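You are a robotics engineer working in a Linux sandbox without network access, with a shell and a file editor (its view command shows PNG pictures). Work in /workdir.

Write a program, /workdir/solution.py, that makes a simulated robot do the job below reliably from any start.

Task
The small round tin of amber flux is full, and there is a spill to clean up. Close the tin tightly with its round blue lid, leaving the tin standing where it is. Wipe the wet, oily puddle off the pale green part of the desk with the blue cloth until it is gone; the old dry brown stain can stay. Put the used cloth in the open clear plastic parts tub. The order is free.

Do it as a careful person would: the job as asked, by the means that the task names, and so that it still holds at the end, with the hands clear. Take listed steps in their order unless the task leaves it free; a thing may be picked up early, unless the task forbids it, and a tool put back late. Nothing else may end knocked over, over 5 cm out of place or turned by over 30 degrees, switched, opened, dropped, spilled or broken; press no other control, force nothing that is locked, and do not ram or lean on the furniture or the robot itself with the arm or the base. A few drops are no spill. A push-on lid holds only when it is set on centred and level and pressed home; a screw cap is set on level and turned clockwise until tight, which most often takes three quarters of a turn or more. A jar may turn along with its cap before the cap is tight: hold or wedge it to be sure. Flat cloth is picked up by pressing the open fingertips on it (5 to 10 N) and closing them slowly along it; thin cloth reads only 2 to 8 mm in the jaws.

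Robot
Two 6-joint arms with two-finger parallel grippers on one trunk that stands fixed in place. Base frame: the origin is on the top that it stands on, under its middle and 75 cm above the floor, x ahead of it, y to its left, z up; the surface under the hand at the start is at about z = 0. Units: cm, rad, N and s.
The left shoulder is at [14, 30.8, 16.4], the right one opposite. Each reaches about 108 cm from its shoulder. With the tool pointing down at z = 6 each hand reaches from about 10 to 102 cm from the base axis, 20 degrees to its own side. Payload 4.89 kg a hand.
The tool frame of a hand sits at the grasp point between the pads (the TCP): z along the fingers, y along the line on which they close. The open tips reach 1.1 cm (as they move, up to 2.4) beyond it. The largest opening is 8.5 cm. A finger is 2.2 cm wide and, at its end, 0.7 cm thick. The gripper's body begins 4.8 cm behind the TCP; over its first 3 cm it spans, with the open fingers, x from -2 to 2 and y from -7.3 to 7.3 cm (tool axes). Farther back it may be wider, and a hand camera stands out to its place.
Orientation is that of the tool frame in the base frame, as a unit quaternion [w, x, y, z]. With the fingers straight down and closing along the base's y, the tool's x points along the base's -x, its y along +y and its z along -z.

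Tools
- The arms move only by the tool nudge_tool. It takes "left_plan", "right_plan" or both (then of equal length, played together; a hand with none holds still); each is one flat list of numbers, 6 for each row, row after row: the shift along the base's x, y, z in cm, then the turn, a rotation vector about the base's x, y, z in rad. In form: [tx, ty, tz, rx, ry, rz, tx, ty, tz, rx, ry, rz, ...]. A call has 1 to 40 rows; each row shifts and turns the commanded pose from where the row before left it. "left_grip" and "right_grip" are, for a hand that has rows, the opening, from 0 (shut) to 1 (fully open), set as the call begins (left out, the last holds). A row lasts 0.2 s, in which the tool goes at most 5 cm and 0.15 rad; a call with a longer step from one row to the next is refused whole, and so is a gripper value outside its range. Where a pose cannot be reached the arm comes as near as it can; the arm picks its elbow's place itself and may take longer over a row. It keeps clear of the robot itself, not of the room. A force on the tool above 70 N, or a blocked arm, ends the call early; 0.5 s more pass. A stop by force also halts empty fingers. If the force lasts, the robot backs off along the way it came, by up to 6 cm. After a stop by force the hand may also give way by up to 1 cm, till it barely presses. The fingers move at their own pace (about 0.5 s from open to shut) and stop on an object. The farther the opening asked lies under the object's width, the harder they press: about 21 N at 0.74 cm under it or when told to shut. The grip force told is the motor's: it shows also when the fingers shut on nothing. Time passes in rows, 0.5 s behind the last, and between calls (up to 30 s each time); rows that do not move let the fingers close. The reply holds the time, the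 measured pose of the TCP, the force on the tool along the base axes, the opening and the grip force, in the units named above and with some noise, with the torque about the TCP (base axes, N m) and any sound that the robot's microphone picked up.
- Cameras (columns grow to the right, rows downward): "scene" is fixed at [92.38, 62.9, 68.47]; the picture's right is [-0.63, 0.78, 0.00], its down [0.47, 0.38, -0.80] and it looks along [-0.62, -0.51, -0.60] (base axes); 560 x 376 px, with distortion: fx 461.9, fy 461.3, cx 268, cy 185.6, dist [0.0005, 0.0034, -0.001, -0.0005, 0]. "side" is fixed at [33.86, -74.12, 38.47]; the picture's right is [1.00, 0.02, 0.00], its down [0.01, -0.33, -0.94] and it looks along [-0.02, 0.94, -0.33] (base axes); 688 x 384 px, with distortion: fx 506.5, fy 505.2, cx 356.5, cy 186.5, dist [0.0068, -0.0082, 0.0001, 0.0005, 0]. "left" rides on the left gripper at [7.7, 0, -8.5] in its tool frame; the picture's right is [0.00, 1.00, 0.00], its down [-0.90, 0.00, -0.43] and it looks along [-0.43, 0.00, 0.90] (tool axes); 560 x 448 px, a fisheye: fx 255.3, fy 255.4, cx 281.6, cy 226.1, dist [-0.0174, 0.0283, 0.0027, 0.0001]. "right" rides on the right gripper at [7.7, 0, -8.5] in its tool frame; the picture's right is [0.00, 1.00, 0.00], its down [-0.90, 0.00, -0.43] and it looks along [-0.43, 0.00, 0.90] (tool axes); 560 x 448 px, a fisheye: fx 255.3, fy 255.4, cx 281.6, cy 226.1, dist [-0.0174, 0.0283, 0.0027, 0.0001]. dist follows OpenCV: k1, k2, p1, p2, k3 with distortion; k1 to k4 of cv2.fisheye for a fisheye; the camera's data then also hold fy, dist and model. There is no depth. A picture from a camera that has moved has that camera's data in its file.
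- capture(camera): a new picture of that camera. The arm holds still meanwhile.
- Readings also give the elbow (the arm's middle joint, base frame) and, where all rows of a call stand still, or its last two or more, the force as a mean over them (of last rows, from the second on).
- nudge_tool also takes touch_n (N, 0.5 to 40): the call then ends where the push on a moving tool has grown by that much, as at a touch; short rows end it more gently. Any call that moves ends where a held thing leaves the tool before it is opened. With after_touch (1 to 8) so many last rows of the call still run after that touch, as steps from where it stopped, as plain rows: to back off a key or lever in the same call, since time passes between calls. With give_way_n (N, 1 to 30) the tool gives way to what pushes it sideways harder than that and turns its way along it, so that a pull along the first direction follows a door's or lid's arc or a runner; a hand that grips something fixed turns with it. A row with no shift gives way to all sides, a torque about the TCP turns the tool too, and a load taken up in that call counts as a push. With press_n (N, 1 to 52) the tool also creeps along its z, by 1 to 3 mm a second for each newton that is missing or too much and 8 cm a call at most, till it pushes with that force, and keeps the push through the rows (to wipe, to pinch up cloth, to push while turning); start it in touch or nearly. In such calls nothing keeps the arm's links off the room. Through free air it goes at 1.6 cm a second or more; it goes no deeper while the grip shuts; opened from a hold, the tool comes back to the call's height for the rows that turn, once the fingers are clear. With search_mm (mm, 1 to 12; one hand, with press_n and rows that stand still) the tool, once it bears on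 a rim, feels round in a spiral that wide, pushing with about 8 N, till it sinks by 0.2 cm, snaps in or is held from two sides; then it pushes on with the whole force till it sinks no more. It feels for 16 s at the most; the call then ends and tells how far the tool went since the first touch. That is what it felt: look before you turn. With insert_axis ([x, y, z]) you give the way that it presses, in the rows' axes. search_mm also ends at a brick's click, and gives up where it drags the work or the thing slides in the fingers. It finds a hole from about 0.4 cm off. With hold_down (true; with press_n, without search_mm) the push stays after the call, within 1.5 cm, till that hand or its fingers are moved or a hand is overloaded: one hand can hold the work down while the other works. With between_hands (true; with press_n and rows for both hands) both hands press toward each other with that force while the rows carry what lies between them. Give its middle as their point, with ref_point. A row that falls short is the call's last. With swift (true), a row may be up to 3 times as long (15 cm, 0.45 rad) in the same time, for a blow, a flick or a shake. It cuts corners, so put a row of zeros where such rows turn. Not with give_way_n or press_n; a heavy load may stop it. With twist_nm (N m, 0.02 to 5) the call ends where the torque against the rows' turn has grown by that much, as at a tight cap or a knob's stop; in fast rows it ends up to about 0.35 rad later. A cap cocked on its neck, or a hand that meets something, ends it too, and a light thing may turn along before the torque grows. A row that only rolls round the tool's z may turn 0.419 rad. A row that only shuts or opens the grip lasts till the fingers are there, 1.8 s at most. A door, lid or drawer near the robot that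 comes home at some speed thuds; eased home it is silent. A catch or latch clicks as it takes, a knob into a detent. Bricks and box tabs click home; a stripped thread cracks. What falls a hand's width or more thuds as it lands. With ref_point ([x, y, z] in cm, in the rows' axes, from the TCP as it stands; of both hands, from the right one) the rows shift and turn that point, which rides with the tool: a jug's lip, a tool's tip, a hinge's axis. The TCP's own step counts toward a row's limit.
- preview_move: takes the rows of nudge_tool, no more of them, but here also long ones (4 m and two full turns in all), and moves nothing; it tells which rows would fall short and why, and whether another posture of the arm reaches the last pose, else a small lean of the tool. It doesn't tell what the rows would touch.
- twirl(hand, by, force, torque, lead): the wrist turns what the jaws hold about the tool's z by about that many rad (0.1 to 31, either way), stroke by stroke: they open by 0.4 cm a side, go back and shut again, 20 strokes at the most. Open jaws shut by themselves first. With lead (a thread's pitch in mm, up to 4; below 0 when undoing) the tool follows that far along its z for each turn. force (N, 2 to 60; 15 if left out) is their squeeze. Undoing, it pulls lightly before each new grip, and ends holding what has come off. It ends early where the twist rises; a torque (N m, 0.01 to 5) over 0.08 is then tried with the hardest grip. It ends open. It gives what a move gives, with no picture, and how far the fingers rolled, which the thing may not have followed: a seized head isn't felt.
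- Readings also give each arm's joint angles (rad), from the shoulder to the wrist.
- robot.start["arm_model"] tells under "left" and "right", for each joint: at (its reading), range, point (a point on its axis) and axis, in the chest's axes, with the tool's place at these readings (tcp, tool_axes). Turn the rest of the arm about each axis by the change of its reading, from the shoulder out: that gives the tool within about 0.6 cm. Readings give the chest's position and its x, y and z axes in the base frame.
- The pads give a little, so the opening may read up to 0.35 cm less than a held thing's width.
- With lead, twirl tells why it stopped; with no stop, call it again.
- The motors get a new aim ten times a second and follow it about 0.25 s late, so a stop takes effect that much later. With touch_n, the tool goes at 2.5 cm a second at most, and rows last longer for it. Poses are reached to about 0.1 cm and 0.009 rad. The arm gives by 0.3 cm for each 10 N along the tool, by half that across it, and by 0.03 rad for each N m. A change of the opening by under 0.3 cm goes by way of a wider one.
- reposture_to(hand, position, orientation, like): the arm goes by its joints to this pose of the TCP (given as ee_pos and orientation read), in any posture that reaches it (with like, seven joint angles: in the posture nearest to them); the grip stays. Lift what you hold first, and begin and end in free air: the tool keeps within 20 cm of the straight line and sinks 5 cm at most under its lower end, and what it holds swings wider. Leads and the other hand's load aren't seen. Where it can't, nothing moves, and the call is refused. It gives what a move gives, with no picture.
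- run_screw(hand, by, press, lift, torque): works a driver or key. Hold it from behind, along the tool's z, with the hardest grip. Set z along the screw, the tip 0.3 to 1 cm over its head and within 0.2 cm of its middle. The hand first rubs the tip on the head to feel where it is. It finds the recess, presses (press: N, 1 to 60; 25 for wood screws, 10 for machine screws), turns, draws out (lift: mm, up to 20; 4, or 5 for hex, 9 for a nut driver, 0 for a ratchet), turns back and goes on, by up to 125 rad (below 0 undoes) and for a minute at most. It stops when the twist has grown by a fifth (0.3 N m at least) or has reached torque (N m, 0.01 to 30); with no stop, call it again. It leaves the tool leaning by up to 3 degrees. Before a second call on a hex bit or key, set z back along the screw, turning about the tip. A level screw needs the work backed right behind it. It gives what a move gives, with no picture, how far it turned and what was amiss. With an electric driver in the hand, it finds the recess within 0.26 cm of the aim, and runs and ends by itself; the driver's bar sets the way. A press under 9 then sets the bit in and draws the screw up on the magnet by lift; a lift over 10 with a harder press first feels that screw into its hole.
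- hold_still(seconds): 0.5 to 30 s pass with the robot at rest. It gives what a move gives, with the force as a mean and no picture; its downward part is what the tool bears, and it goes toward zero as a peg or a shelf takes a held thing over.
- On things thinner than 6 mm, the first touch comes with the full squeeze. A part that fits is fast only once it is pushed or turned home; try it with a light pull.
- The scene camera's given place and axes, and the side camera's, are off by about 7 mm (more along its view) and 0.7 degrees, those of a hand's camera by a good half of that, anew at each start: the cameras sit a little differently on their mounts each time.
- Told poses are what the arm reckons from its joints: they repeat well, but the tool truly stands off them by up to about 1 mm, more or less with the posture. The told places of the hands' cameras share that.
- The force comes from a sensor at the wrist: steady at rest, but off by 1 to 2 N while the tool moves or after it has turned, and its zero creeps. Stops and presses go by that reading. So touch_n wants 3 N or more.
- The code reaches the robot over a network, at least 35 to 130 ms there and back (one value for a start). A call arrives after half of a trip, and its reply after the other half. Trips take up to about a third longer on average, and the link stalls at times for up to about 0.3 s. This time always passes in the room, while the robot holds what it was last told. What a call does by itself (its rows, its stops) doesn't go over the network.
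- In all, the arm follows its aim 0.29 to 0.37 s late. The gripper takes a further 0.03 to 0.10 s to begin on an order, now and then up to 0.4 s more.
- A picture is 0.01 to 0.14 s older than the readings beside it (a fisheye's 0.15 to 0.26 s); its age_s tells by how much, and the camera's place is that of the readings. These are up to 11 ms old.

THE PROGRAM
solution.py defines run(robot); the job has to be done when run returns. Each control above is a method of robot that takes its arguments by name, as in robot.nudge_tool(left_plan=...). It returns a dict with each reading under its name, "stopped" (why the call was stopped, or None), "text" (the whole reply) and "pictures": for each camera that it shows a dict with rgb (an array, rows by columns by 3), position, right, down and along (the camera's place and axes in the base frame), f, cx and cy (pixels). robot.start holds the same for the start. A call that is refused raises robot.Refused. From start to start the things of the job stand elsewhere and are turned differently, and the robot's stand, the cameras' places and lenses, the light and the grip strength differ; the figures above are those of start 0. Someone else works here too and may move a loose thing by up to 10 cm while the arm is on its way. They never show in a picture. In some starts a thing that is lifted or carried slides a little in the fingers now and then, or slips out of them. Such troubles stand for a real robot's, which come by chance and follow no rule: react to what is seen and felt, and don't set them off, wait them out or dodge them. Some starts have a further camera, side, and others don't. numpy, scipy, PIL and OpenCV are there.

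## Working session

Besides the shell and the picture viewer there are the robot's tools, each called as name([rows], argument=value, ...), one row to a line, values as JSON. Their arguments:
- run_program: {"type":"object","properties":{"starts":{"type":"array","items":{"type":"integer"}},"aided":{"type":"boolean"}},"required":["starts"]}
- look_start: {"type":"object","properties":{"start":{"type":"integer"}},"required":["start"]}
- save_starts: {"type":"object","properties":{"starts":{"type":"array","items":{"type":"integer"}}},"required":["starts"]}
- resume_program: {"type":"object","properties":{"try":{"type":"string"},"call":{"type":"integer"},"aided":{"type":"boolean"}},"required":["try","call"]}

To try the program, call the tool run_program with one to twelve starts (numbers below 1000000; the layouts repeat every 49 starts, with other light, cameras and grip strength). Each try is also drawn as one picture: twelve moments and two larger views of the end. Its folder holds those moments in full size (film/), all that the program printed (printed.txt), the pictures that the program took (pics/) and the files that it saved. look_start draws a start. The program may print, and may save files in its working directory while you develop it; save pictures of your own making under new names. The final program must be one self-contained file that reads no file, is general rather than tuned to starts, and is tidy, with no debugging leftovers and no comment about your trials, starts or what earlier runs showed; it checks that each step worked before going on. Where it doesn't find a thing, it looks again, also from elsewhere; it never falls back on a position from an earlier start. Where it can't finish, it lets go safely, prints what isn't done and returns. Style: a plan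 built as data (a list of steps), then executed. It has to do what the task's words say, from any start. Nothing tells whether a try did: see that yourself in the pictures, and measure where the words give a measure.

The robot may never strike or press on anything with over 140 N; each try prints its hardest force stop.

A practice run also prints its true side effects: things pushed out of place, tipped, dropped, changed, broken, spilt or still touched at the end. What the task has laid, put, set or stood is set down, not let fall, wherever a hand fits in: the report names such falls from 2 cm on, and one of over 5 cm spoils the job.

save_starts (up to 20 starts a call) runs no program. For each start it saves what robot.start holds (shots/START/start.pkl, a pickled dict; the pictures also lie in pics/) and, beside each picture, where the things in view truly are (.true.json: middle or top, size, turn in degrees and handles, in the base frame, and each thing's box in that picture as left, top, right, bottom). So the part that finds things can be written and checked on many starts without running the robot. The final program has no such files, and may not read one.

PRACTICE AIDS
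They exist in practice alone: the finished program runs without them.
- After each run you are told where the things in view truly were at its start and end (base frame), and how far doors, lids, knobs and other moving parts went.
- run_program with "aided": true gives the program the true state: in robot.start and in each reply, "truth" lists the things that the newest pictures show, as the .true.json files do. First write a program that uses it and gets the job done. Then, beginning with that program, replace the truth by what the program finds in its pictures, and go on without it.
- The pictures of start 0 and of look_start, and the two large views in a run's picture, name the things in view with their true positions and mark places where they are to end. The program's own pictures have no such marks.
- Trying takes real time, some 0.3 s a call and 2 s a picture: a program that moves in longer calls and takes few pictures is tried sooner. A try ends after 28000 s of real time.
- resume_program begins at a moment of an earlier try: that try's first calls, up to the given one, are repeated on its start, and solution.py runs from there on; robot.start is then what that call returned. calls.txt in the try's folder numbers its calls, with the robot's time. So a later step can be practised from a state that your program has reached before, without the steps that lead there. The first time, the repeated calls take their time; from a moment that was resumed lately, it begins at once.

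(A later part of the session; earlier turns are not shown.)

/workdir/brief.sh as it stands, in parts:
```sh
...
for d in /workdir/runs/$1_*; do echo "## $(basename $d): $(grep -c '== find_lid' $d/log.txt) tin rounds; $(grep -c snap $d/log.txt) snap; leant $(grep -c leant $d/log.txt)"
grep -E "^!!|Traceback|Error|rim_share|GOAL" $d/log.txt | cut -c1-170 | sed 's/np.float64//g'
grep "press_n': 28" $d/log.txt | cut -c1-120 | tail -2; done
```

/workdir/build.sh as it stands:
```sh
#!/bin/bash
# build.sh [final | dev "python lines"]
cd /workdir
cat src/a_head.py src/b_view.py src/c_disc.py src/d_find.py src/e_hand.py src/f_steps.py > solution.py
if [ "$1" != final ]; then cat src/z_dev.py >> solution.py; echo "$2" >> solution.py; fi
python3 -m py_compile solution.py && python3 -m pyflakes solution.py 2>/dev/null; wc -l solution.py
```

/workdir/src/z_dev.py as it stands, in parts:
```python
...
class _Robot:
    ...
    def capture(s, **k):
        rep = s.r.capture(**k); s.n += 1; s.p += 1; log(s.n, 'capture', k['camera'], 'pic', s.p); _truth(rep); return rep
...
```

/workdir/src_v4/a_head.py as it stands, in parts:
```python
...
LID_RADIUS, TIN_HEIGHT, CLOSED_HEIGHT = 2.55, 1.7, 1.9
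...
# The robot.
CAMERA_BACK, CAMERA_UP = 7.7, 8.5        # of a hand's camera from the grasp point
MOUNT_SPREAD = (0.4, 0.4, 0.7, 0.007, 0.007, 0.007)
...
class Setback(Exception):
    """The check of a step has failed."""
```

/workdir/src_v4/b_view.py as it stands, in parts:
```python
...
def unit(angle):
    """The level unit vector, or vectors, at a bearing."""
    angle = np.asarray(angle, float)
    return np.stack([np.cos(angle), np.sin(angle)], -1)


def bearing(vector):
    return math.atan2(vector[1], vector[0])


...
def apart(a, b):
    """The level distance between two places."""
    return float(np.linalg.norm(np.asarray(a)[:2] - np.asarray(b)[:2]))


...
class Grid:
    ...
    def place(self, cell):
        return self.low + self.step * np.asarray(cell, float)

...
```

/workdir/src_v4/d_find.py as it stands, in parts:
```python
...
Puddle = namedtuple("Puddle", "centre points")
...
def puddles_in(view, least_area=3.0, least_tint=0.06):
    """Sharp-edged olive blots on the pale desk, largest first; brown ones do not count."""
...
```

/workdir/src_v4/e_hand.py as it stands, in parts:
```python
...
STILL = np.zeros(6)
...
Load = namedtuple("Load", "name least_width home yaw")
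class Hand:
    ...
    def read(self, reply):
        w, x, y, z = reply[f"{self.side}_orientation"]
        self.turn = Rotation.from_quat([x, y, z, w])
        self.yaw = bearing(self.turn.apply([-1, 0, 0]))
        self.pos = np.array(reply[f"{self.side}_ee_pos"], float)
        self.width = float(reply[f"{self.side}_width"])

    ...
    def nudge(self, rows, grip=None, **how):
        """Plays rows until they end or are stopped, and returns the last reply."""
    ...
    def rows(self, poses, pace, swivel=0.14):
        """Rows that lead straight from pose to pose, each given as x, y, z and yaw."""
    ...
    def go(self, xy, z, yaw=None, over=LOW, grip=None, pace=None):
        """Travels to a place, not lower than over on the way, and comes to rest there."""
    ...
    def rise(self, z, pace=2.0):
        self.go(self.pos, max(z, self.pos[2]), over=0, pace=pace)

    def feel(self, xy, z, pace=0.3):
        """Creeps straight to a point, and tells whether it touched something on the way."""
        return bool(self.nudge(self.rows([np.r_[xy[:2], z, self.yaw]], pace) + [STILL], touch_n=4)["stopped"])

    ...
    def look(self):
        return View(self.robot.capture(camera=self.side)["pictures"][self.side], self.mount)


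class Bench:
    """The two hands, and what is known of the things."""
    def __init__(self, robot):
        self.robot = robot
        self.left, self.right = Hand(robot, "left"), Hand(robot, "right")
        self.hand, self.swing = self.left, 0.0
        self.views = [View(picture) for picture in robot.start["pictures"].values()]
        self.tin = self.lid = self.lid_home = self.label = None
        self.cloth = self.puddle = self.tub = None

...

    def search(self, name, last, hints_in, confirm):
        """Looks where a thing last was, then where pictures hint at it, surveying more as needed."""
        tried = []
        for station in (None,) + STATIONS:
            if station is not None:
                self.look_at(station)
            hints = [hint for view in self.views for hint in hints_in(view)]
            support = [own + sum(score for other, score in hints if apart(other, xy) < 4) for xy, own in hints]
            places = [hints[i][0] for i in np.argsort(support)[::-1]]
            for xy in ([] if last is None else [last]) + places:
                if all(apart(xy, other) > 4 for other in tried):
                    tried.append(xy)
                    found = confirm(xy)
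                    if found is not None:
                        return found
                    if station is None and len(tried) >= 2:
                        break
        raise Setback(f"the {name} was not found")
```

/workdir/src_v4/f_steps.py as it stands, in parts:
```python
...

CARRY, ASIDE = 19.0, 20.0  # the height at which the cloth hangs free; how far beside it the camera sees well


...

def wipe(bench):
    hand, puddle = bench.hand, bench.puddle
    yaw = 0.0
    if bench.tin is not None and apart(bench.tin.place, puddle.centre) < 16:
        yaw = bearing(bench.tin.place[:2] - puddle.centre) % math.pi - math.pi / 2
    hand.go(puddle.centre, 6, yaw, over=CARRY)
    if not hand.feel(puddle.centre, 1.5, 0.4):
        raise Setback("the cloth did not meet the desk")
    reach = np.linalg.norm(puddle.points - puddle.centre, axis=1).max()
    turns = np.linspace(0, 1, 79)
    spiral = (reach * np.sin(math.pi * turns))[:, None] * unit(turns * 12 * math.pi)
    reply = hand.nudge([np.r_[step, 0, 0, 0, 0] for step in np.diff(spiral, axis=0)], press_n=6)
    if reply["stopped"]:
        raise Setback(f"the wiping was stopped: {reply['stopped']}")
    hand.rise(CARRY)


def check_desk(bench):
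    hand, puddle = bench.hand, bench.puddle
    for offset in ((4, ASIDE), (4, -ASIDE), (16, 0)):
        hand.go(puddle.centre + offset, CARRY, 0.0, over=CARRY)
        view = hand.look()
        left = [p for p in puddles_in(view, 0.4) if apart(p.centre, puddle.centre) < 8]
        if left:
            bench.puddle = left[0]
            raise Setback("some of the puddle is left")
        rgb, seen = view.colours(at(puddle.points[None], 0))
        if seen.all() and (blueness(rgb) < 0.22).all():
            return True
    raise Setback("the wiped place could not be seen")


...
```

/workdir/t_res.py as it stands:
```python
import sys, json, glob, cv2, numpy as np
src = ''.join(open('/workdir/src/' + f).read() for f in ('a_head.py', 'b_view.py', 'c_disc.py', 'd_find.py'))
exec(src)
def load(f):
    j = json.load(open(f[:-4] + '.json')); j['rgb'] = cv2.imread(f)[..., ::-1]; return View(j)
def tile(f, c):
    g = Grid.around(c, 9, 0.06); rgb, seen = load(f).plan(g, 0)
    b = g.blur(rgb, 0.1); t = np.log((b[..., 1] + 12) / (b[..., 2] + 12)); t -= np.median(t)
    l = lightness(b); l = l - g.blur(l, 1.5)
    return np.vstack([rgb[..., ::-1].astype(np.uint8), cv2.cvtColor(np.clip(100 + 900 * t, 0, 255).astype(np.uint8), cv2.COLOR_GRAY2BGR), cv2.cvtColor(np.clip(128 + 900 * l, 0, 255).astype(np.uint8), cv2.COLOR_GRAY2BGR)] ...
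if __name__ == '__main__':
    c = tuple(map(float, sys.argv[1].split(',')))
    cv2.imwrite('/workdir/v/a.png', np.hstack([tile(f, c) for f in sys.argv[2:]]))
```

run_program(starts=[36,38,30], aided=true)

```text
start 36: the program ran to its end; ended at 195 s after 100 calls; force stops 0; side effects: none; picture: runs/030_start36/film.png
truly, at the start (base frame, cm): flux tin middle [34.5, 14.8, 0.9], turned 30.0 degrees; microfibre cloth middle [50.7, 45.2, 0.3], its own corners [[61.8, 35.2, 0.3], [61.0, 55.6, 0.3], [40.4, 54.8, 0.3], [41.2, 34.4, 0.4]], 100% lying open; clear parts tub top [46.8, -13.9, 1.6], turned 125.0 degrees; soldering iron button middle [35.4, -1.8, 4.4], slid to -0.0 (shut 0.0, open 0.1); cordless soldering iron middle [35.4, 0.0, 3.4], turned 90.0 degrees; pink plastic hook middle [46.4, -3.8, 0.7], turned -120.0 degrees; clear parts tub middle [46.9, -13.8, 4.1], turned 125.0 degrees; pink pull tab middle [45.3, -9.8, 1.8], turned -144.0 degrees; black pen middle [50.7, 4.0, 0.8], turned 55.0 degrees; spare slide switch middle [52.8, -10.2, 2.0], turned 33.0 degrees; patterned trimmer body middle [46.6, -14.1, 2.7], turned -169.0 degrees; white power bank middle [57.9, 6.5, 1.3], turned 34.0 degrees; precision screwdriver middle [55.8, -9.4, 0.9], turned 61.0 degrees; soldering iron stand middle [35.4, -2.8, 2.0], turned 90.0 degrees; black plastic cap middle [61.7, -3.7, 0.9], turned 45.0 degrees; cell charger spring contact middle [33.7, 31.2, 3.0], slid to -0.06 (shut -0.1, open 0.2)
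truly, at the end (base frame, cm): flux tin middle [33.9, 14.8, 0.9], turned 29.0 degrees; microfibre cloth middle [47.1, -13.5, 4.6], its own corners [[53.4, -15.5, 1.9], [50.5, -10.1, 2.4], [41.1, -14.5, 3.7], [43.7, -19.7, 4.6]], 39% lying open; clear parts tub top [46.9, -13.9, 1.6], turned 125.0 degrees; clear parts tub middle [46.9, -13.9, 4.1], turned 125.0 degrees; patterned trimmer body middle [46.6, -14.1, 2.7], turned -169.0 degrees; spare slide switch middle [52.8, -10.2, 2.0], turned 33.0 degrees; black trimmer stand middle [45.5, -19.4, 3.1], turned 125.0 degrees; pink pull tab middle [45.3, -9.8, 1.8], turned -144.0 degrees; precision screwdriver middle [55.8, -9.4, 0.9], turned 61.0 degrees; wire nippers handle middle [46.4, -19.1, 0.8], turned to 0.0 degrees (shut -10.0, open 0.0); trimmer cover middle [59.4, -17.6, 1.0], turned 57.0 degrees; wire nippers middle [43.9, -19.0, 0.9], turned 116.0 degrees; pink plastic hook middle [46.4, -3.8, 0.7], turned -120.0 degrees; wooden pry stick middle [43.9, -24.9, 1.2], turned 54.0 degrees; trimmer housing middle [54.3, -27.1, 1.0], turned 100.0 degrees; black plastic cap middle [61.7, -3.7, 0.9], turned 45.0 degrees
truly, parts that move: soldering iron button slides from 0 (shut) to 1 (open) mm: -0 at the start, -0 to -0 on the way, -0 at the end; cell charger spring contact slides from -1 (shut) to 2 (open) mm: -0.6 at the start, -0.6 to -0.6 on the way, -0.6 at the end; vise wing screw turns from 5160 (shut) to -2160 (open) degrees: -0 at the start, -0 to -0 on the way, -0 at the end; vise jaw slides from -9 (shut) to 22 (open) mm: -0 at the start, -0 to -0 on the way, -0 at the end; curved tweezers leg turns from 0 (shut) to 3 (open) degrees: -0 at the start, -0 to -0 on the way, -0 at the end; charger button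 slides from 0 (shut) to 1 (open) mm: -0 at the start, -0 to -0 on the way, -0 at the end; wire nippers handle turns from -10 (shut) to 0 (open) degrees: 0 at the start, 0 to 0 on the way, 0 at the end; trimmer power button slides from 0 (shut) to 1 (open) mm: -0 at the start, -0 to -0 on the way, -0 at the end
done: close the tin
done: wipe up the puddle
done: put the cloth in the tub

start 38: the program ran to its end; ended at 195 s after 101 calls; force stops 0; side effects: none; picture: runs/030_start38/film.png
truly, at the start (base frame, cm): flux tin middle [59.1, 32.5, 0.9], turned -154.0 degrees; microfibre cloth middle [50.7, 50.2, 0.3], its own corners [[61.8, 40.2, 0.3], [61.0, 60.6, 0.3], [40.4, 59.8, 0.3], [41.2, 39.4, 0.4]], 100% lying open; clear parts tub top [46.8, -8.9, 1.6], turned 125.0 degrees; clear parts tub middle [46.9, -8.8, 4.1], turned 125.0 degrees; pink pull tab middle [45.3, -4.8, 1.8], turned -144.0 degrees; soldering iron button middle [35.4, 3.2, 4.4], slid to -0.0 (shut 0.0, open 0.1); patterned trimmer body middle [46.6, -9.1, 2.7], turned -169.0 degrees; spare slide switch middle [52.8, -5.2, 2.0], turned 33.0 degrees; pink plastic hook middle [46.4, 1.2, 0.7], turned -120.0 degrees; cordless soldering iron middle [35.4, 5.0, 3.4], turned 90.0 degrees; black pen middle [50.7, 9.0, 0.8], turned 55.0 degrees; precision screwdriver middle [55.8, -4.4, 0.9], turned 61.0 degrees; soldering iron stand middle [35.4, 2.2, 2.0], turned 90.0 degrees; black trimmer stand middle [45.5, -14.4, 3.1], turned 125.0 degrees; black plastic cap middle [61.7, 1.3, 0.9], turned 45.0 degrees; white power bank middle [57.9, 11.5, 1.3], turned 34.0 degrees
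truly, at the end (base frame, cm): flux tin middle [59.5, 34.5, 0.9], turned 178.0 degrees; microfibre cloth middle [46.0, -7.5, 5.0], its own corners [[48.6, -11.6, 2.8], [50.7, -6.3, 2.6], [40.6, -7.5, 2.9], [43.3, -11.6, 1.8]], 28% lying open; clear parts tub top [46.8, -8.8, 1.6], turned 125.0 degrees; clear parts tub middle [46.8, -8.8, 4.1], turned 125.0 degrees; patterned trimmer body middle [46.6, -9.1, 2.7], turned -169.0 degrees; spare slide switch middle [52.8, -5.2, 2.0], turned 33.0 degrees; black trimmer stand middle [45.5, -14.4, 3.1], turned 125.0 degrees; pink pull tab middle [45.3, -4.8, 1.8], turned -144.0 degrees; precision screwdriver middle [55.8, -4.4, 0.9], turned 61.0 degrees; wire nippers handle middle [46.4, -14.1, 0.8], turned to 0.0 degrees (shut -10.0, open 0.0); trimmer cover middle [59.4, -12.6, 1.0], turned 57.0 degrees; wire nippers middle [43.9, -14.0, 0.9], turned 116.0 degrees; pink plastic hook middle [46.4, 1.2, 0.7], turned -120.0 degrees; wooden pry stick middle [43.9, -19.9, 1.2], turned 54.0 degrees; trimmer housing middle [54.3, -22.1, 1.0], turned 100.0 degrees; black plastic cap middle [61.7, 1.3, 0.9], turned 45.0 degrees
truly, parts that move: soldering iron button slides from 0 (shut) to 1 (open) mm: -0 at the start, -0 to -0 on the way, -0 at the end; vise wing screw turns from 5160 (shut) to -2160 (open) degrees: -0 at the start, -0 to -0 on the way, -0 at the end; vise jaw slides from -9 (shut) to 22 (open) mm: -0 at the start, -0 to -0 on the way, -0 at the end; curved tweezers leg turns from 0 (shut) to 3 (open) degrees: -0 at the start, -0 to -0 on the way, -0 at the end; cell charger spring contact slides from -1 (shut) to 2 (open) mm: -0.6 at the start, -0.6 to -0.6 on the way, -0.6 at the end; charger button slides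 from 0 (shut) to 1 (open) mm: -0 at the start, -0 to -0 on the way, -0 at the end; power bank button slides from 0 (shut) to 1 (open) mm: -0 at the start, -0 to -0 on the way, -0 at the end; wire nippers handle turns from -10 (shut) to 0 (open) degrees: 0 at the start, 0 to 0 on the way, 0 at the end
done: close the tin
done: wipe up the puddle
done: put the cloth in the tub

start 30: the program ran to its end; ended at 199 s after 101 calls; force stops 0; side effects: none; picture: runs/030_start30/film.png
truly, at the start (base frame, cm): flux tin middle [40.1, 28.7, 0.9], turned 77.0 degrees; microfibre cloth middle [50.7, 45.2, 0.3], its own corners [[61.8, 35.2, 0.3], [61.0, 55.6, 0.3], [40.4, 54.8, 0.3], [41.2, 34.4, 0.4]], 100% lying open; clear parts tub top [46.8, -13.9, 1.6], turned 125.0 degrees; black pen middle [50.7, 4.0, 0.8], turned 55.0 degrees; cordless soldering iron middle [35.4, 0.0, 3.4], turned 90.0 degrees; pink plastic hook middle [46.4, -3.8, 0.7], turned -120.0 degrees; pink pull tab middle [45.3, -9.8, 1.8], turned -144.0 degrees; white power bank middle [57.9, 6.5, 1.3], turned 34.0 degrees; clear parts tub middle [46.9, -13.8, 4.1], turned 125.0 degrees; spare slide switch middle [52.8, -10.2, 2.0], turned 33.0 degrees; cell charger plug middle [27.5, 52.7, 5.6], turned 0.0 degrees; soldering iron stand middle [35.4, -2.8, 2.0], turned 90.0 degrees; patterned trimmer body middle [46.6, -14.1, 2.7], turned -169.0 degrees; flux tin lid middle [50.0, 15.0, 0.3], turned 90.0 degrees; precision screwdriver middle [55.8, -9.4, 0.9], turned 61.0 degrees; black plastic cap middle [61.7, -3.7, 0.9], turned 45.0 degrees
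truly, at the end (base frame, cm): flux tin middle [39.8, 28.5, 0.9], turned 69.0 degrees; microfibre cloth middle [47.0, -14.2, 4.7], its own corners [[54.2, -15.0, 1.9], [51.1, -10.7, 2.1], [40.2, -16.8, 2.5], [43.2, -20.9, 4.2]], 38% lying open; clear parts tub top [46.9, -13.9, 1.6], turned 125.0 degrees; clear parts tub middle [46.9, -13.9, 4.1], turned 125.0 degrees; patterned trimmer body middle [46.6, -14.1, 2.7], turned -169.0 degrees; spare slide switch middle [52.8, -10.2, 2.0], turned 33.0 degrees; black trimmer stand middle [45.5, -19.4, 3.1], turned 125.0 degrees; pink pull tab middle [45.3, -9.8, 1.8], turned -144.0 degrees; precision screwdriver middle [55.8, -9.4, 0.9], turned 61.0 degrees; wire nippers handle middle [46.4, -19.1, 0.8], turned to 0.0 degrees (shut -10.0, open 0.0); trimmer power button middle [57.9, -20.1, 1.0], slid to -0.0 (shut 0.0, open 0.1); trimmer cover middle [59.4, -17.6, 1.0], turned 57.0 degrees; wire nippers middle [43.9, -19.0, 0.9], turned 116.0 degrees; pink plastic hook middle [46.4, -3.8, 0.7], turned -120.0 degrees; wooden pry stick middle [43.9, -24.9, 1.2], turned 54.0 degrees; trimmer housing middle [54.3, -27.1, 1.0], turned 100.0 degrees
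truly, parts that move: vise wing screw turns from 5160 (shut) to -2160 (open) degrees: -0 at the start, -0 to -0 on the way, -0 at the end; vise jaw slides from -9 (shut) to 22 (open) mm: -0 at the start, -0 to -0 on the way, -0 at the end; curved tweezers leg turns from 0 (shut) to 3 (open) degrees: -0 at the start, -0 to -0 on the way, -0 at the end; soldering iron button slides from 0 (shut) to 1 (open) mm: -0 at the start, -0 to -0 on the way, -0 at the end; cell charger spring contact slides from -1 (shut) to 2 (open) mm: -0.6 at the start, -0.6 to -0.6 on the way, -0.6 at the end; charger button slides from 0 (shut) to 1 (open) mm: -0 at the start, -0 to -0 on the way, -0 at the end; wire nippers handle turns from -10 (shut) to 0 (open) degrees: 0 at the start, 0 to 0 on the way, 0 at the end; trimmer power button slides from 0 (shut) to 1 (open) mm: -0 at the start, -0 to -0 on the way, -0 at the end
done: close the tin
done: wipe up the puddle
done: put the cloth in the tub
```

```bash
cd /workdir; for k in 38 30; do echo "#### $k"; awk '/== find_cloth/{c++} /== find_tub/{c=-9} c>=1' runs/030_start$k/log.txt | sed 's/np.float64//g' | grep -v "preview\|puddles_in\|cloth_in\|capture" | cut -c1-175; done; grep -h "TRUE flux tin \[" runs/030_start38/log.txt | head -5
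```

```text
#### 38
== find_cloth
70 106.6 l 12  [56.22, 49.75, 17.98] F [-0.1, -0.7, -0.6] w 6.69 0.1  
== pinch_cloth
72 109.2 l 9 {'left_grip': 0.8} [50.72, 49.99, 9.05] F [-0.1, -0.4, -0.1] w 6.75 0.0  
74 113.7 l 20 {'touch_n': 4} [50.77, 50.03, 2.08] F [-0.4, -0.5, 2.8] w 6.8 0.1 stopped in row 19 (left hand): the force on the tool changed by as muc 
      TRUE microfibre cloth [50.8, 50.2, 0.3] [[61.8, 40.2, 0.3], [61.0, 60.6, 0.3], [40.4, 59.8, 0.3], [41.2, 39.4, 0.4]] 0.4
75 115.2 l 4 {'press_n': 7} [50.79, 50.04, 2.0] F [-0.8, -0.9, 6.0] w 6.8 0.7  
76 116.9 l 3 {'press_n': 7, 'left_grip': 0.6} [50.81, 50.01, 2.42] F [0.6, -0.2, 8.4] w 5.01 2.7  
      TRUE microfibre cloth [50.8, 50.1, 0.3] [[61.4, 40.1, 0.3], [60.5, 60.5, 0.3], [40.9, 59.8, 0.3], [41.9, 39.5, 0.4]] 1.1
77 118.6 l 3 {'press_n': 7, 'left_grip': 0.4} [50.8, 50.0, 2.63] F [-0.3, -0.5, 6.9] w 3.39 1.5  
      TRUE microfibre cloth [50.8, 50.0, 0.6] [[60.8, 40.3, 0.3], [60.2, 59.9, 0.3], [41.4, 59.6, 0.3], [42.4, 39.7, 0.4]] 2.2
78 120.5 l 3 {'press_n': 7, 'left_grip': 0.2} [50.78, 50.03, 2.73] F [0.4, -1.3, 7.3] w 1.51 1.0  
      TRUE microfibre cloth [50.8, 50.1, 0.7] [[59.9, 40.4, 0.4], [59.4, 59.7, 0.3], [42.2, 59.4, 0.3], [43.0, 40.2, 0.4]] 2.9
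79 122.0 l 3 {'press_n': 7, 'left_grip': 0.0} [50.79, 50.04, 2.75] F [-0.5, -0.2, 8.7] w 0.73 29.1  
      TRUE microfibre cloth [50.8, 50.1, 0.8] [[59.6, 40.5, 0.5], [59.3, 59.7, 0.3], [42.4, 59.4, 0.3], [43.1, 40.3, 0.4]] 3.0
80 125.7 l 15  [50.74, 49.99, 18.79] F [-0.3, -0.2, 0.0] w 0.67 27.5  
      TRUE microfibre cloth [50.8, 50.0, 12.3] [[56.2, 50.5, 6.2], [53.6, 53.2, 5.8], [43.9, 50.9, 6.4], [49.1, 46.3, 6.5]] 18.5
== wipe
81 130.8 l 22  [49.4, 30.71, 5.98] F [-0.3, -1.7, 3.0] w 0.48 21.1  
      TRUE microfibre cloth [49.8, 30.3, 2.1] [[43.9, 28.6, 0.3], [50.8, 23.1, 0.6], [47.8, 37.5, 0.3], [45.4, 32.4, 0.3]] 5.8
82 133.2 l 14 {'touch_n': 4} [49.47, 30.78, 4.03] F [0.5, -0.6, 2.8] w 0.48 21.3 stopped in row 9 (left hand): the force on the tool changed by as much 
      TRUE microfibre cloth [49.7, 30.2, 1.5] [[43.9, 28.6, 0.3], [50.8, 23.1, 0.6], [47.8, 37.5, 0.3], [45.4, 32.4, 0.3]] 4.3
83 141.9 l 40 {'press_n': 6} [53.03, 32.51, 3.5] F [1.0, -2.9, 5.9] w 0.48 20.5  
      TRUE flux tin [59.5, 34.5, 0.9] 0 178.0
      TRUE microfibre cloth [53.7, 31.4, 1.2] [[48.3, 28.1, 0.3], [62.0, 24.0, 0.3], [54.5, 41.6, 0.3], [49.4, 34.0, 0.3]] 3.9
      TRUE flux tin lid [59.5, 34.5, 1.6] 0
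84 150.3 l 38 {'press_n': 6} [49.54, 30.66, 3.5] F [1.1, -2.5, 5.6] w 0.48 21.3  
      TRUE microfibre cloth [50.3, 30.0, 1.2] [[44.9, 26.2, 0.3], [59.7, 23.6, 0.3], [49.5, 41.0, 0.3], [45.9, 32.3, 0.3]] 3.8
85 153.8 l 14  [49.38, 30.76, 18.9] F [0.5, 0.5, -0.6] w 0.48 21.0  
      TRUE microfibre cloth [48.6, 30.8, 12.7] [[44.5, 28.9, 6.9], [48.2, 26.0, 6.2], [47.2, 38.5, 7.9], [46.0, 32.0, 6.3]] 18.7
== check_desk
86 157.7 l 16  [53.41, 50.76, 18.96] F [-0.1, 1.4, -3.2] w 0.48 21.5  
      TRUE microfibre cloth [53.1, 50.6, 12.5] [[54.0, 46.3, 6.9], [57.5, 49.9, 6.1], [48.5, 54.6, 6.8], [49.0, 49.6, 6.3]] 18.8
      TRUE microfibre cloth [53.1, 50.6, 12.5] [[54.0, 46.3, 6.8], [57.8, 50.0, 6.1], [48.5, 54.5, 6.8], [48.9, 49.7, 6.4]] 18.8
== find_cloth
== pinch_cloth
#### 30
== find_cloth
70 109.7 l 12  [52.98, 45.53, 18.05] F [-0.2, -0.2, 0.3] w 6.69 0.1  
== pinch_cloth
72 112.4 l 9 {'left_grip': 0.8} [50.8, 44.95, 8.95] F [0.3, -0.2, 0.3] w 6.75 0.1  
74 117.0 l 20 {'touch_n': 4} [50.8, 44.96, 2.04] F [-0.5, 0.1, 2.5] w 6.78 0.6 stopped in row 19 (left hand): the force on the tool changed by as muc 
      TRUE microfibre cloth [50.8, 45.2, 0.3] [[61.8, 35.2, 0.3], [61.0, 55.6, 0.3], [40.4, 54.8, 0.3], [41.2, 34.4, 0.4]] 0.4
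75 118.5 l 4 {'press_n': 7} [50.8, 44.95, 1.97] F [-1.5, -0.5, 6.9] w 6.85 1.9  
76 120.7 l 3 {'press_n': 7, 'left_grip': 0.6} [50.89, 44.98, 2.34] F [0.9, -0.1, 8.1] w 5.12 3.1  
      TRUE microfibre cloth [50.8, 45.2, 0.3] [[61.4, 35.2, 0.3], [60.6, 55.5, 0.3], [40.8, 54.8, 0.3], [41.9, 34.4, 0.4]] 1.0
77 122.5 l 3 {'press_n': 7, 'left_grip': 0.4} [50.93, 44.99, 2.61] F [0.8, -1.3, 7.5] w 3.26 1.5  
      TRUE microfibre cloth [50.9, 45.0, 0.5] [[60.9, 35.3, 0.3], [60.3, 54.9, 0.3], [41.4, 54.6, 0.3], [42.6, 34.7, 0.4]] 2.2
78 124.2 l 3 {'press_n': 7, 'left_grip': 0.2} [50.89, 44.99, 2.71] F [0.8, -1.3, 7.6] w 1.66 2.4  
      TRUE microfibre cloth [50.9, 45.1, 0.6] [[60.2, 35.4, 0.4], [59.6, 54.7, 0.3], [42.2, 54.5, 0.3], [43.1, 35.0, 0.4]] 2.9
79 126.0 l 3 {'press_n': 7, 'left_grip': 0.0} [50.86, 45.0, 2.73] F [0.9, 0.5, 6.6] w 0.64 27.5  
      TRUE microfibre cloth [50.8, 45.0, 0.7] [[59.6, 35.7, 0.4], [59.0, 54.7, 0.3], [42.9, 54.4, 0.3], [43.3, 35.0, 0.4]] 3.2
80 129.7 l 15  [50.74, 44.97, 18.73] F [0.0, 0.0, -0.8] w 0.64 27.6  
      TRUE microfibre cloth [50.8, 44.7, 12.7] [[58.4, 42.8, 7.5], [56.2, 47.5, 6.1], [44.0, 47.0, 6.7], [47.1, 39.2, 7.2]] 18.2
== wipe
81 134.5 l 20  [49.37, 25.8, 5.97] F [-1.9, 0.9, 2.4] w 0.64 27.2  
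      TRUE microfibre cloth [49.2, 26.1, 2.0] [[55.0, 30.6, 0.5], [49.7, 32.4, 0.8], [44.9, 20.9, 0.3], [54.4, 19.1, 0.3]] 5.4
82 136.9 l 14 {'touch_n': 4} [49.45, 25.78, 4.09] F [-0.6, 0.2, 2.2] w 0.64 27.5 stopped in row 9 (left hand): the force on the tool changed by as much 
      TRUE microfibre cloth [49.2, 26.0, 1.4] [[55.0, 30.4, 0.5], [49.9, 32.4, 0.8], [44.9, 20.8, 0.3], [54.9, 19.4, 0.3]] 3.6
83 145.6 l 40 {'press_n': 6} [52.97, 27.51, 3.76] F [0.6, -2.5, 5.4] w 0.64 27.1  
      TRUE microfibre cloth [52.8, 26.6, 1.1] [[60.0, 30.6, 0.5], [45.2, 34.2, 0.3], [46.1, 17.1, 0.4], [58.7, 20.4, 0.3]] 3.3
84 154.0 l 38 {'press_n': 6} [49.49, 25.71, 3.76] F [0.8, -2.5, 5.6] w 0.64 27.5  
      TRUE flux tin [39.8, 28.5, 0.9] 0 69.0
      TRUE microfibre cloth [49.7, 25.1, 1.1] [[59.2, 25.4, 0.3], [42.7, 34.0, 0.3], [43.5, 15.2, 0.3], [56.0, 19.7, 0.3]] 3.2
      TRUE flux tin lid [39.8, 28.5, 1.6] 0
85 157.6 l 14  [49.39, 25.76, 18.84] F [0.1, -0.2, -0.9] w 0.64 27.3  
      TRUE microfibre cloth [49.6, 25.7, 12.6] [[55.6, 29.6, 7.6], [49.4, 31.3, 6.0], [44.4, 22.4, 6.4], [53.4, 18.7, 8.0]] 18.3
== check_desk
86 161.3 l 15  [53.34, 45.86, 18.95] F [2.1, -1.2, -3.0] w 0.64 27.2  
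      TRUE microfibre cloth [53.4, 45.8, 12.7] [[59.9, 42.4, 7.7], [58.3, 48.4, 6.2], [48.0, 48.7, 6.5], [48.5, 39.5, 8.0]] 18.4
      TRUE microfibre cloth [53.3, 45.8, 12.7] [[59.7, 42.4, 7.6], [58.3, 48.5, 6.2], [48.1, 48.9, 6.5], [48.3, 39.7, 7.9]] 18.4
== find_cloth
== pinch_cloth
      TRUE flux tin [59.1, 32.5, 0.9] 0 -154.0
      TRUE flux tin [58.6, 32.5, 0.9] 0 -153.0
      TRUE flux tin [58.4, 32.5, 0.8] 0 -153.0
      TRUE flux tin [58.4, 32.5, 0.9] 0 -153.0
      TRUE flux tin [58.5, 32.5, 0.9] 0 -153.0
```

```bash
cd /workdir; ls runs/030_start38/film runs/029_start38/film | tr '\n' ' '; python3 - <<'EOF'
import cv2, glob, numpy as np
fs = sorted(glob.glob('/workdir/runs/030_start38/film/*'))[7:11] + sorted(glob.glob('/workdir/runs/029_start38/film/*'))[7:11]
ims = [cv2.imread(f) for f in fs]
print(ims[0].shape)
ims = [cv2.resize(i, (400, 268)) for i in ims]
cv2.imwrite('/workdir/v/a.png', np.vstack([np.hstack(ims[:4]), np.hstack(ims[4:])]))
EOF
```

```text
runs/029_start38/film: 00_0s.png 01_14s.png 02_35s.png 03_48s.png 04_61s.png 05_73s.png 06_93s.png 07_107s.png 08_121s.png 09_142s.png 10_173s.png 11_195s.png  runs/030_start38/film: 00_0s.png 01_17s.png 02_35s.png 03_49s.png 04_61s.png 05_73s.png 06_93s.png 07_107s.png 08_121s.png 09_142s.png 10_173s.png 11_195s.png (400, 640, 3)
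```

View /workdir/v/a.png

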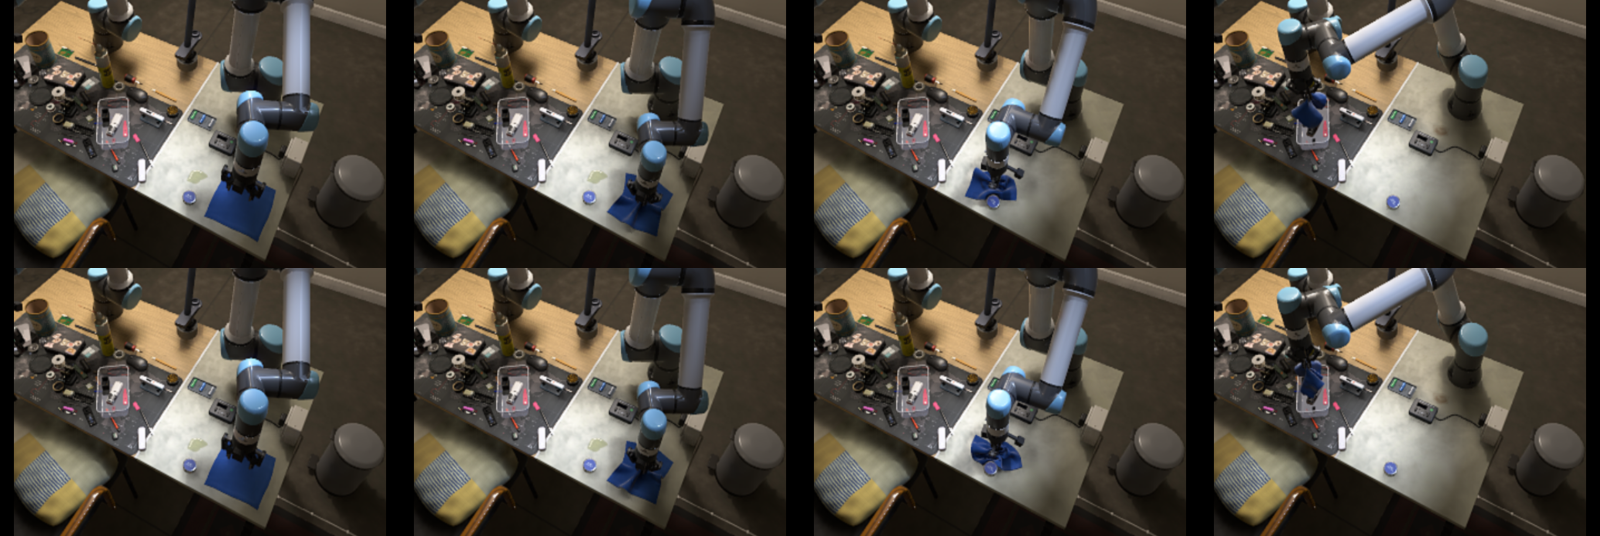

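```bash
cd /workdir; cat mkexp.sh; sed -n '78,83p' runs/030_start38/calls.txt; grep -A3 "== find_puddle" runs/030_start38/log.txt | cut -c1-150 | head -3; grep "puddles_in" runs/030_start38/log.txt | tail -3
```

```text
#!/bin/bash
./build.sh dev "$2" >/dev/null; cat $1 >> solution.py
78 120.5 s nudge_tool
79 122.0 s nudge_tool
80 125.7 s nudge_tool
81 130.8 s nudge_tool
82 133.2 s nudge_tool
83 141.9 s nudge_tool
== find_puddle
    puddles_in [(array([49.53, 30.27]), 20.24)]
    puddles_in [(array([49.04, 30.43]), 19.2)]
    puddles_in [(array([49.04, 30.66]), 20.12)]
    puddles_in [(array([49.43, 30.77]), 26.32)]
    puddles_in []
```

```bash
cd /workdir; cat > v/exp1.py <<'EOF'
def run(robot):
    robot = _Robot(robot); bench = Bench(robot); hand = bench.left
    c = np.array([49.4, 30.7]); hand.holding = Load('cloth', 0.1, np.array([50.7, 50.]), 0.0)
    def show():
        hand.rise(CARRY); hand.go(c + (4, ASIDE), CARRY, 0.0, over=CARRY); puddles_in(hand.look(), 0.4)
    d = np.array([0, -1.0])
    for k in range(4):
        hand.go(c - 18 * d, 13, 0.0, over=CARRY)
        hand.go(c - 5 * d, 5.5, over=0) if False else hand.nudge(hand.rows([np.r_[c - 5 * d, 5.5, 0]], 1.0) + [STILL])
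        hand.feel(c - 5 * d, 1.5, 0.4)
        robot.capture(camera='scene')
        hand.nudge([np.r_[d * 0.8, 0, 0, 0, 0]] * 12, press_n=6)
        robot.capture(camera='scene')
        show()
EOF
./mkexp.sh v/exp1.py ""
```

```text
(no output)
```

resume_program(try="030_start38", call=80, aided=true)

```text
start 38: the program ran to its end; ended at 206 s after 36 calls; force stops 0; side effects: cloth is still touched; picture: runs/031_start38/film.png
truly, at the start (base frame, cm): flux tin middle [59.1, 32.5, 0.9], turned -154.0 degrees; microfibre cloth middle [50.7, 50.2, 0.3], its own corners [[61.8, 40.2, 0.3], [61.0, 60.6, 0.3], [40.4, 59.8, 0.3], [41.2, 39.4, 0.4]], 100% lying open; clear parts tub top [46.8, -8.9, 1.6], turned 125.0 degrees; clear parts tub middle [46.9, -8.8, 4.1], turned 125.0 degrees; pink pull tab middle [45.3, -4.8, 1.8], turned -144.0 degrees; soldering iron button middle [35.4, 3.2, 4.4], slid to -0.0 (shut 0.0, open 0.1); patterned trimmer body middle [46.6, -9.1, 2.7], turned -169.0 degrees; spare slide switch middle [52.8, -5.2, 2.0], turned 33.0 degrees; pink plastic hook middle [46.4, 1.2, 0.7], turned -120.0 degrees; cordless soldering iron middle [35.4, 5.0, 3.4], turned 90.0 degrees; black pen middle [50.7, 9.0, 0.8], turned 55.0 degrees; precision screwdriver middle [55.8, -4.4, 0.9], turned 61.0 degrees; soldering iron stand middle [35.4, 2.2, 2.0], turned 90.0 degrees; black trimmer stand middle [45.5, -14.4, 3.1], turned 125.0 degrees; black plastic cap middle [61.7, 1.3, 0.9], turned 45.0 degrees; white power bank middle [57.9, 11.5, 1.3], turned 34.0 degrees
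truly, at the end (base frame, cm): flux tin middle [58.5, 32.5, 0.9], turned -153.0 degrees; microfibre cloth middle [53.6, 50.4, 12.6], its own corners [[55.7, 48.9, 6.8], [62.1, 53.6, 7.5], [46.4, 52.3, 6.9], [50.2, 49.6, 6.4]], 23% lying open; clear parts tub top [46.8, -8.9, 1.6], turned 125.0 degrees; flux tin lid middle [58.5, 32.5, 1.6], turned 90.0 degrees; vise wing screw middle [51.5, -31.5, 4.2], turned to -0.0 degrees (shut 5160.0, open -2160.0); vise jaw middle [49.8, -31.7, 4.8], slid to -0.0 (shut -0.9, open 2.2); cell charger spring contact middle [33.7, 36.2, 3.0], slid to -0.06 (shut -0.1, open 0.2); cell charger plug middle [27.5, 57.7, 5.6], turned 0.0 degrees; insulating tape roll middle [54.6, -32.5, 1.2], turned 90.0 degrees; desoldering braid reel middle [51.6, -39.4, 1.2], turned 90.0 degrees; trimmer motor middle [55.1, -26.4, 1.5], turned 100.0 degrees; cell charger cord middle [28.4, 48.5, 0.7]; charger button middle [30.8, 37.0, 2.5], slid to -0.0 (shut 0.0, open 0.1); mini vise middle [48.8, -31.5, 3.1], turned 98.0 degrees; battery cell middle [60.8, -21.9, 1.1], turned 101.0 degrees; amber ribbon connector middle [55.6, -46.7, 0.4], turned 80.0 degrees
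truly, parts that move: soldering iron button slides from 0 (shut) to 1 (open) mm: -0 at the start, -0 to -0 on the way, -0 at the end; vise wing screw turns from 5160 (shut) to -2160 (open) degrees: -0 at the start, -0 to -0 on the way, -0 at the end; vise jaw slides from -9 (shut) to 22 (open) mm: -0 at the start, -0 to -0 on the way, -0 at the end; curved tweezers leg turns from 0 (shut) to 3 (open) degrees: -0 at the start, -0 to -0 on the way, -0 at the end; cell charger spring contact slides from -1 (shut) to 2 (open) mm: -0.6 at the start, -0.6 to -0.6 on the way, -0.6 at the end; charger button slides from 0 (shut) to 1 (open) mm: -0 at the start, -0 to -0 on the way, -0 at the end
```

```bash
cd /workdir; cut -c1-150 runs/031_start38/log.txt | grep -v "capture" | head -30; python3 t_res.py "49.4,30.7" $(ls runs/031_start38/pics/*_left.png | tail -4); python3 - <<'EOF'
import cv2, glob, numpy as np
a = cv2.imread('/workdir/v/a.png')[:602]
fs = sorted(glob.glob('/workdir/runs/031_start38/pics/*_scene.png'))[-8:][:4]
ims = [cv2.imread(f) for f in fs]; h, w = ims[0].shape[:2]
row = np.hstack([cv2.resize(i[int(h*.4):, int(w*.3):int(w*.75)], (301, 260)) for i in ims])
cv2.imwrite('/workdir/v/a.png', np.vstack([a[:, :1204], row[:, :a.shape[1]]]))
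EOF
```

```text
      TRUE flux tin [58.5, 32.5, 0.9] 0 -153.0
      TRUE microfibre cloth [50.8, 50.0, 12.3] [[56.2, 50.5, 6.2], [53.6, 53.2, 5.8], [43.9, 50.9, 6.4], [49.1, 46.3, 6.5]] 18.5
      TRUE flux tin lid [58.5, 32.5, 1.6] 0
1 128.2 l 9  [49.39, 48.7, 12.98] F [-0.8, -0.1, 0.5] w 0.67 27.1  
      TRUE microfibre cloth [49.5, 48.6, 6.5] [[55.5, 49.4, 0.6], [53.3, 51.8, 0.3], [42.8, 49.5, 0.5], [47.8, 45.1, 0.6]] 12.7
2 132.4 l 17  [49.39, 35.61, 5.43] F [-0.7, 0.1, 0.0] w 0.67 27.1  
      TRUE microfibre cloth [49.2, 39.0, 1.7] [[59.3, 42.3, 0.3], [52.2, 46.7, 0.4], [39.9, 43.5, 0.3], [48.1, 42.3, 0.3]] 5.3
3 134.7 l 12 {'touch_n': 4} [49.47, 35.72, 3.38] F [0.4, 0.0, 2.1] w 0.67 26.6 stopped in row 9 (left hand): the force on the tool changed by as much 
      TRUE microfibre cloth [49.3, 39.0, 1.2] [[59.6, 42.1, 0.3], [52.1, 46.7, 0.5], [40.0, 43.2, 0.3], [48.0, 42.3, 0.3]] 3.5
5 137.9 l 12 {'press_n': 6} [49.44, 26.17, 3.01] F [0.3, 2.3, 6.1] w 0.67 27.7  
      TRUE microfibre cloth [48.8, 30.1, 1.3] [[55.0, 36.3, 0.8], [49.9, 37.5, 1.0], [41.3, 34.9, 0.9], [46.4, 34.3, 0.3]] 3.7
      TRUE cordless soldering iron [35.4, 5.0, 3.4] 0
7 141.5 l 14  [49.32, 26.14, 18.8] F [0.7, 0.0, -0.6] w 0.67 27.0  
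      TRUE microfibre cloth [49.4, 26.4, 12.3] [[57.2, 26.0, 7.0], [51.8, 31.0, 6.3], [42.3, 26.7, 6.6], [46.0, 25.3, 6.2]] 18.5
8 145.4 l 16  [53.48, 50.69, 19.03] F [0.4, -0.5, 0.1] w 0.67 26.7  
      TRUE microfibre cloth [53.5, 51.1, 12.6] [[60.9, 51.4, 7.2], [56.0, 55.7, 6.6], [46.3, 51.6, 7.0], [49.8, 50.3, 6.5]] 18.8
      TRUE microfibre cloth [53.5, 51.0, 12.6] [[61.2, 51.2, 7.2], [55.9, 55.6, 6.5], [46.3, 51.4, 6.9], [50.0, 50.0, 6.5]] 18.8
    puddles_in [(array([48.58, 29.74]), 4.36), (array([52.76, 27.73]), 3.8)]
10 148.3 l 10  [49.43, 48.7, 12.98] F [0.8, -0.5, 0.0] w 0.67 27.2  
      TRUE microfibre cloth [49.4, 49.0, 6.5] [[57.3, 49.1, 1.2], [51.5, 53.4, 0.4], [42.5, 49.2, 0.8], [46.0, 48.0, 0.4]] 12.7
11 152.4 l 17  [49.42, 35.69, 5.49] F [0.3, -0.2, 0.0] w 0.67 26.7  
      TRUE microfibre cloth [49.2, 39.4, 1.7] [[58.8, 42.9, 0.4], [51.5, 46.9, 0.4], [39.8, 43.3, 0.3], [46.2, 43.9, 0.4]] 5.2
12 154.8 l 12 {'touch_n': 4} [49.47, 35.67, 3.27] F [0.5, 0.1, 1.2] w 0.59 24.9 stopped in row 9 (left hand): the force on the tool changed by as much
      TRUE microfibre cloth [49.3, 39.1, 1.3] [[59.1, 42.7, 0.4], [51.2, 46.8, 0.6], [40.0, 42.9, 0.3], [46.2, 43.8, 0.4]] 3.4
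14 158.0 l 12 {'press_n': 6} [49.44, 26.12, 3.02] F [0.2, 2.7, 5.5] w 0.64 25.7  
      TRUE microfibre cloth [48.9, 30.1, 1.4] [[55.1, 36.0, 0.7], [49.9, 37.4, 0.8], [40.7, 34.4, 1.3], [45.9, 34.9, 0.3]] 3.7
16 161.6 l 14  [49.39, 26.07, 18.8] F [-0.2, 0.8, 0.0] w 0.59 24.4  
      TRUE microfibre cloth [49.5, 25.7, 12.4] [[50.2, 20.1, 7.2], [57.3, 29.5, 7.2], [42.3, 27.0, 6.8], [46.8, 25.6, 6.2]] 18.7
17 165.5 l 16  [53.35, 50.66, 19.06] F [-0.3, -0.3, -0.3] w 0.59 24.5  
      TRUE microfibre cloth [53.5, 50.3, 12.6] [[54.8, 44.6, 7.5], [61.1, 54.3, 7.4], [46.3, 51.8, 7.0], [50.6, 50.4, 6.4]] 19.0
```

View /workdir/v/a.png

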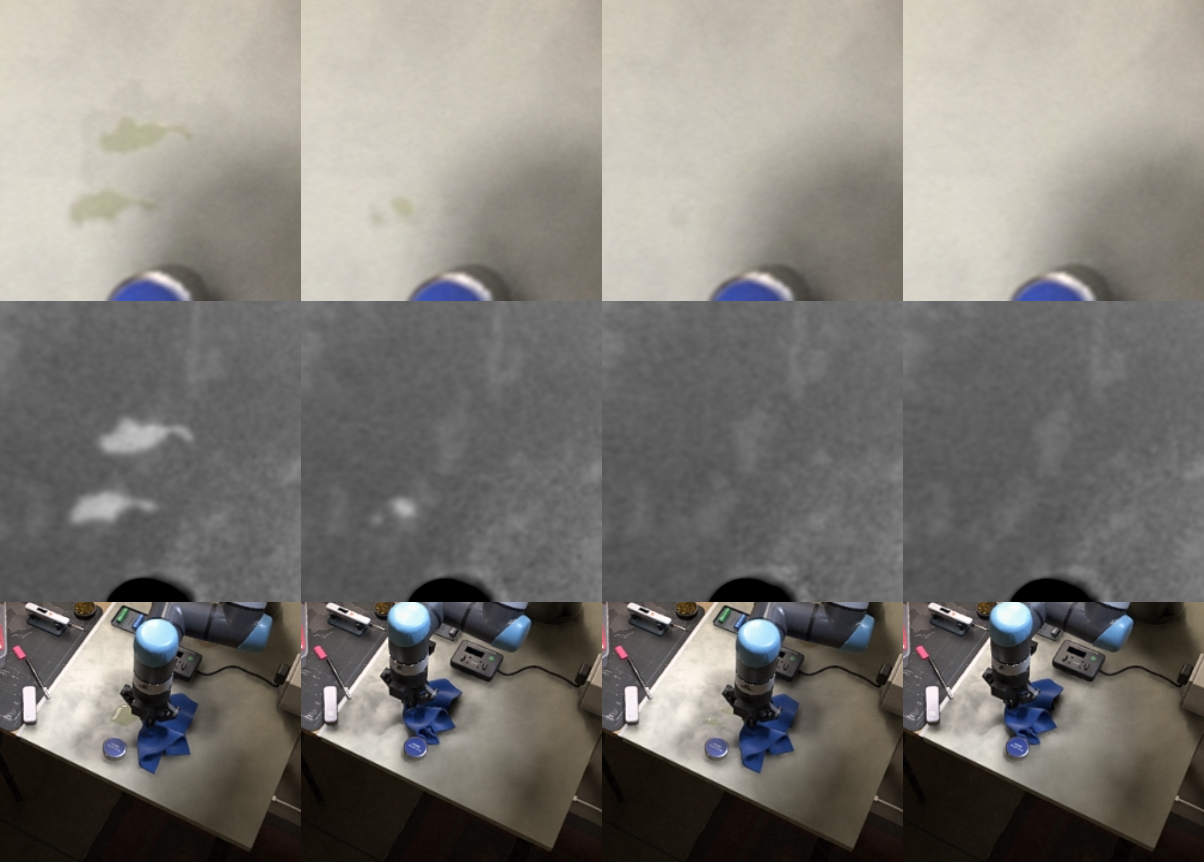

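```bash
cd /workdir; grep puddles_in runs/031_start38/log.txt; python3 - <<'EOF'
p='src/f_steps.py'
s=open(p).read()
def rep(a,b,n=1):
    global s
    assert s.count(a)==n,(a,s.count(a))
    s=s.replace(a,b)
a=s.index('def wipe(bench):'); b=s.index('def check_desk')
s=s[:a]+'''def wipe(bench):
    """Draws the cloth over the puddle lane by lane, always one way, so that it trails and shoves nothing."""
    hand, puddle, tin = bench.hand, bench.puddle, bench.tin
    before = beyond = np.linalg.norm(puddle.points - puddle.centre, axis=1).max() + 1
    back = unit(bearing(bench.cloth_home - puddle.centre))
    if tin is not None and apart(tin.place, puddle.centre) < HANG + before:
        back = unit(bearing(back + 0.6 * unit(bearing(puddle.centre - tin.place[:2]))))
        beyond = min(beyond, apart(tin.place, puddle.centre) - LID_RADIUS - 3)
    yaw = bearing(back) % math.pi - math.pi / 2
    for lane in (0.0, 0.4, -0.4, 0.2, -0.2):
        middle = puddle.centre + lane * before * unit(yaw)
        hand.go(middle + (before + HANG) * back, HANG, yaw, over=CARRY)
        if not hand.feel(middle + (before - 1) * back, 1.5, 0.5):
            raise Setback("the cloth did not meet the desk")
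        stroke = middle - beyond * back - hand.pos[:2]
        stopped = hand.nudge([np.r_[stroke, 0, 0, 0, 0] / 14] * 14, press_n=6)["stopped"]
        if stopped:
            raise Setback(f"the wiping was stopped: {stopped}")
        hand.go(middle + before * back, CARRY, over=0)


'''+s[b:]
rep('''CARRY, ASIDE = 19.0, 20.0  # the height at which the cloth hangs free; how far beside it the camera sees well
''','''HANG, CARRY = 13.0, 19.0  # the heights of the grasp point at which the cloth just meets the desk, and clears it
ASIDE = 20.0              # how far to one side the camera sees well past the cloth
''')
rep('''hints_in, confirm)


def pinch_cloth''','''hints_in, confirm)
    if bench.cloth_home is None:
        bench.cloth_home = bench.cloth.centre


def pinch_cloth''')
rep('''        left = [p for p in puddles_in(view, 0.4) if apart(p.centre, puddle.centre) < 8]
        if left:
            bench.puddle = left[0]
''','''        left = [p.points for p in puddles_in(view, 0.4) if apart(p.centre, puddle.centre) < 8]
        if left:
            bench.puddle = Puddle(np.vstack(left).mean(0), np.vstack(left))
''')
open(p,'w').write(s)
p='src/e_hand.py'
s=open(p).read()
rep("self.cloth = self.puddle = self.tub = None","self.cloth = self.cloth_home = self.puddle = self.tub = None")
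open(p,'w').write(s)
p='src/a_head.py'
s=open(p).read()
rep("CAMERA_BACK, CAMERA_UP = 7.7, 8.5        # of a hand's camera from the grasp point","CAMERA_BACK = 7.7                        # of a hand's camera from the grasp point")
open(p,'w').write(s)
EOF
./build.sh dev ""
```

```text
    puddles_in [(array([48.58, 29.74]), 4.36), (array([52.76, 27.73]), 3.8)]
    puddles_in []
    puddles_in []
    puddles_in []
1206 solution.py
```

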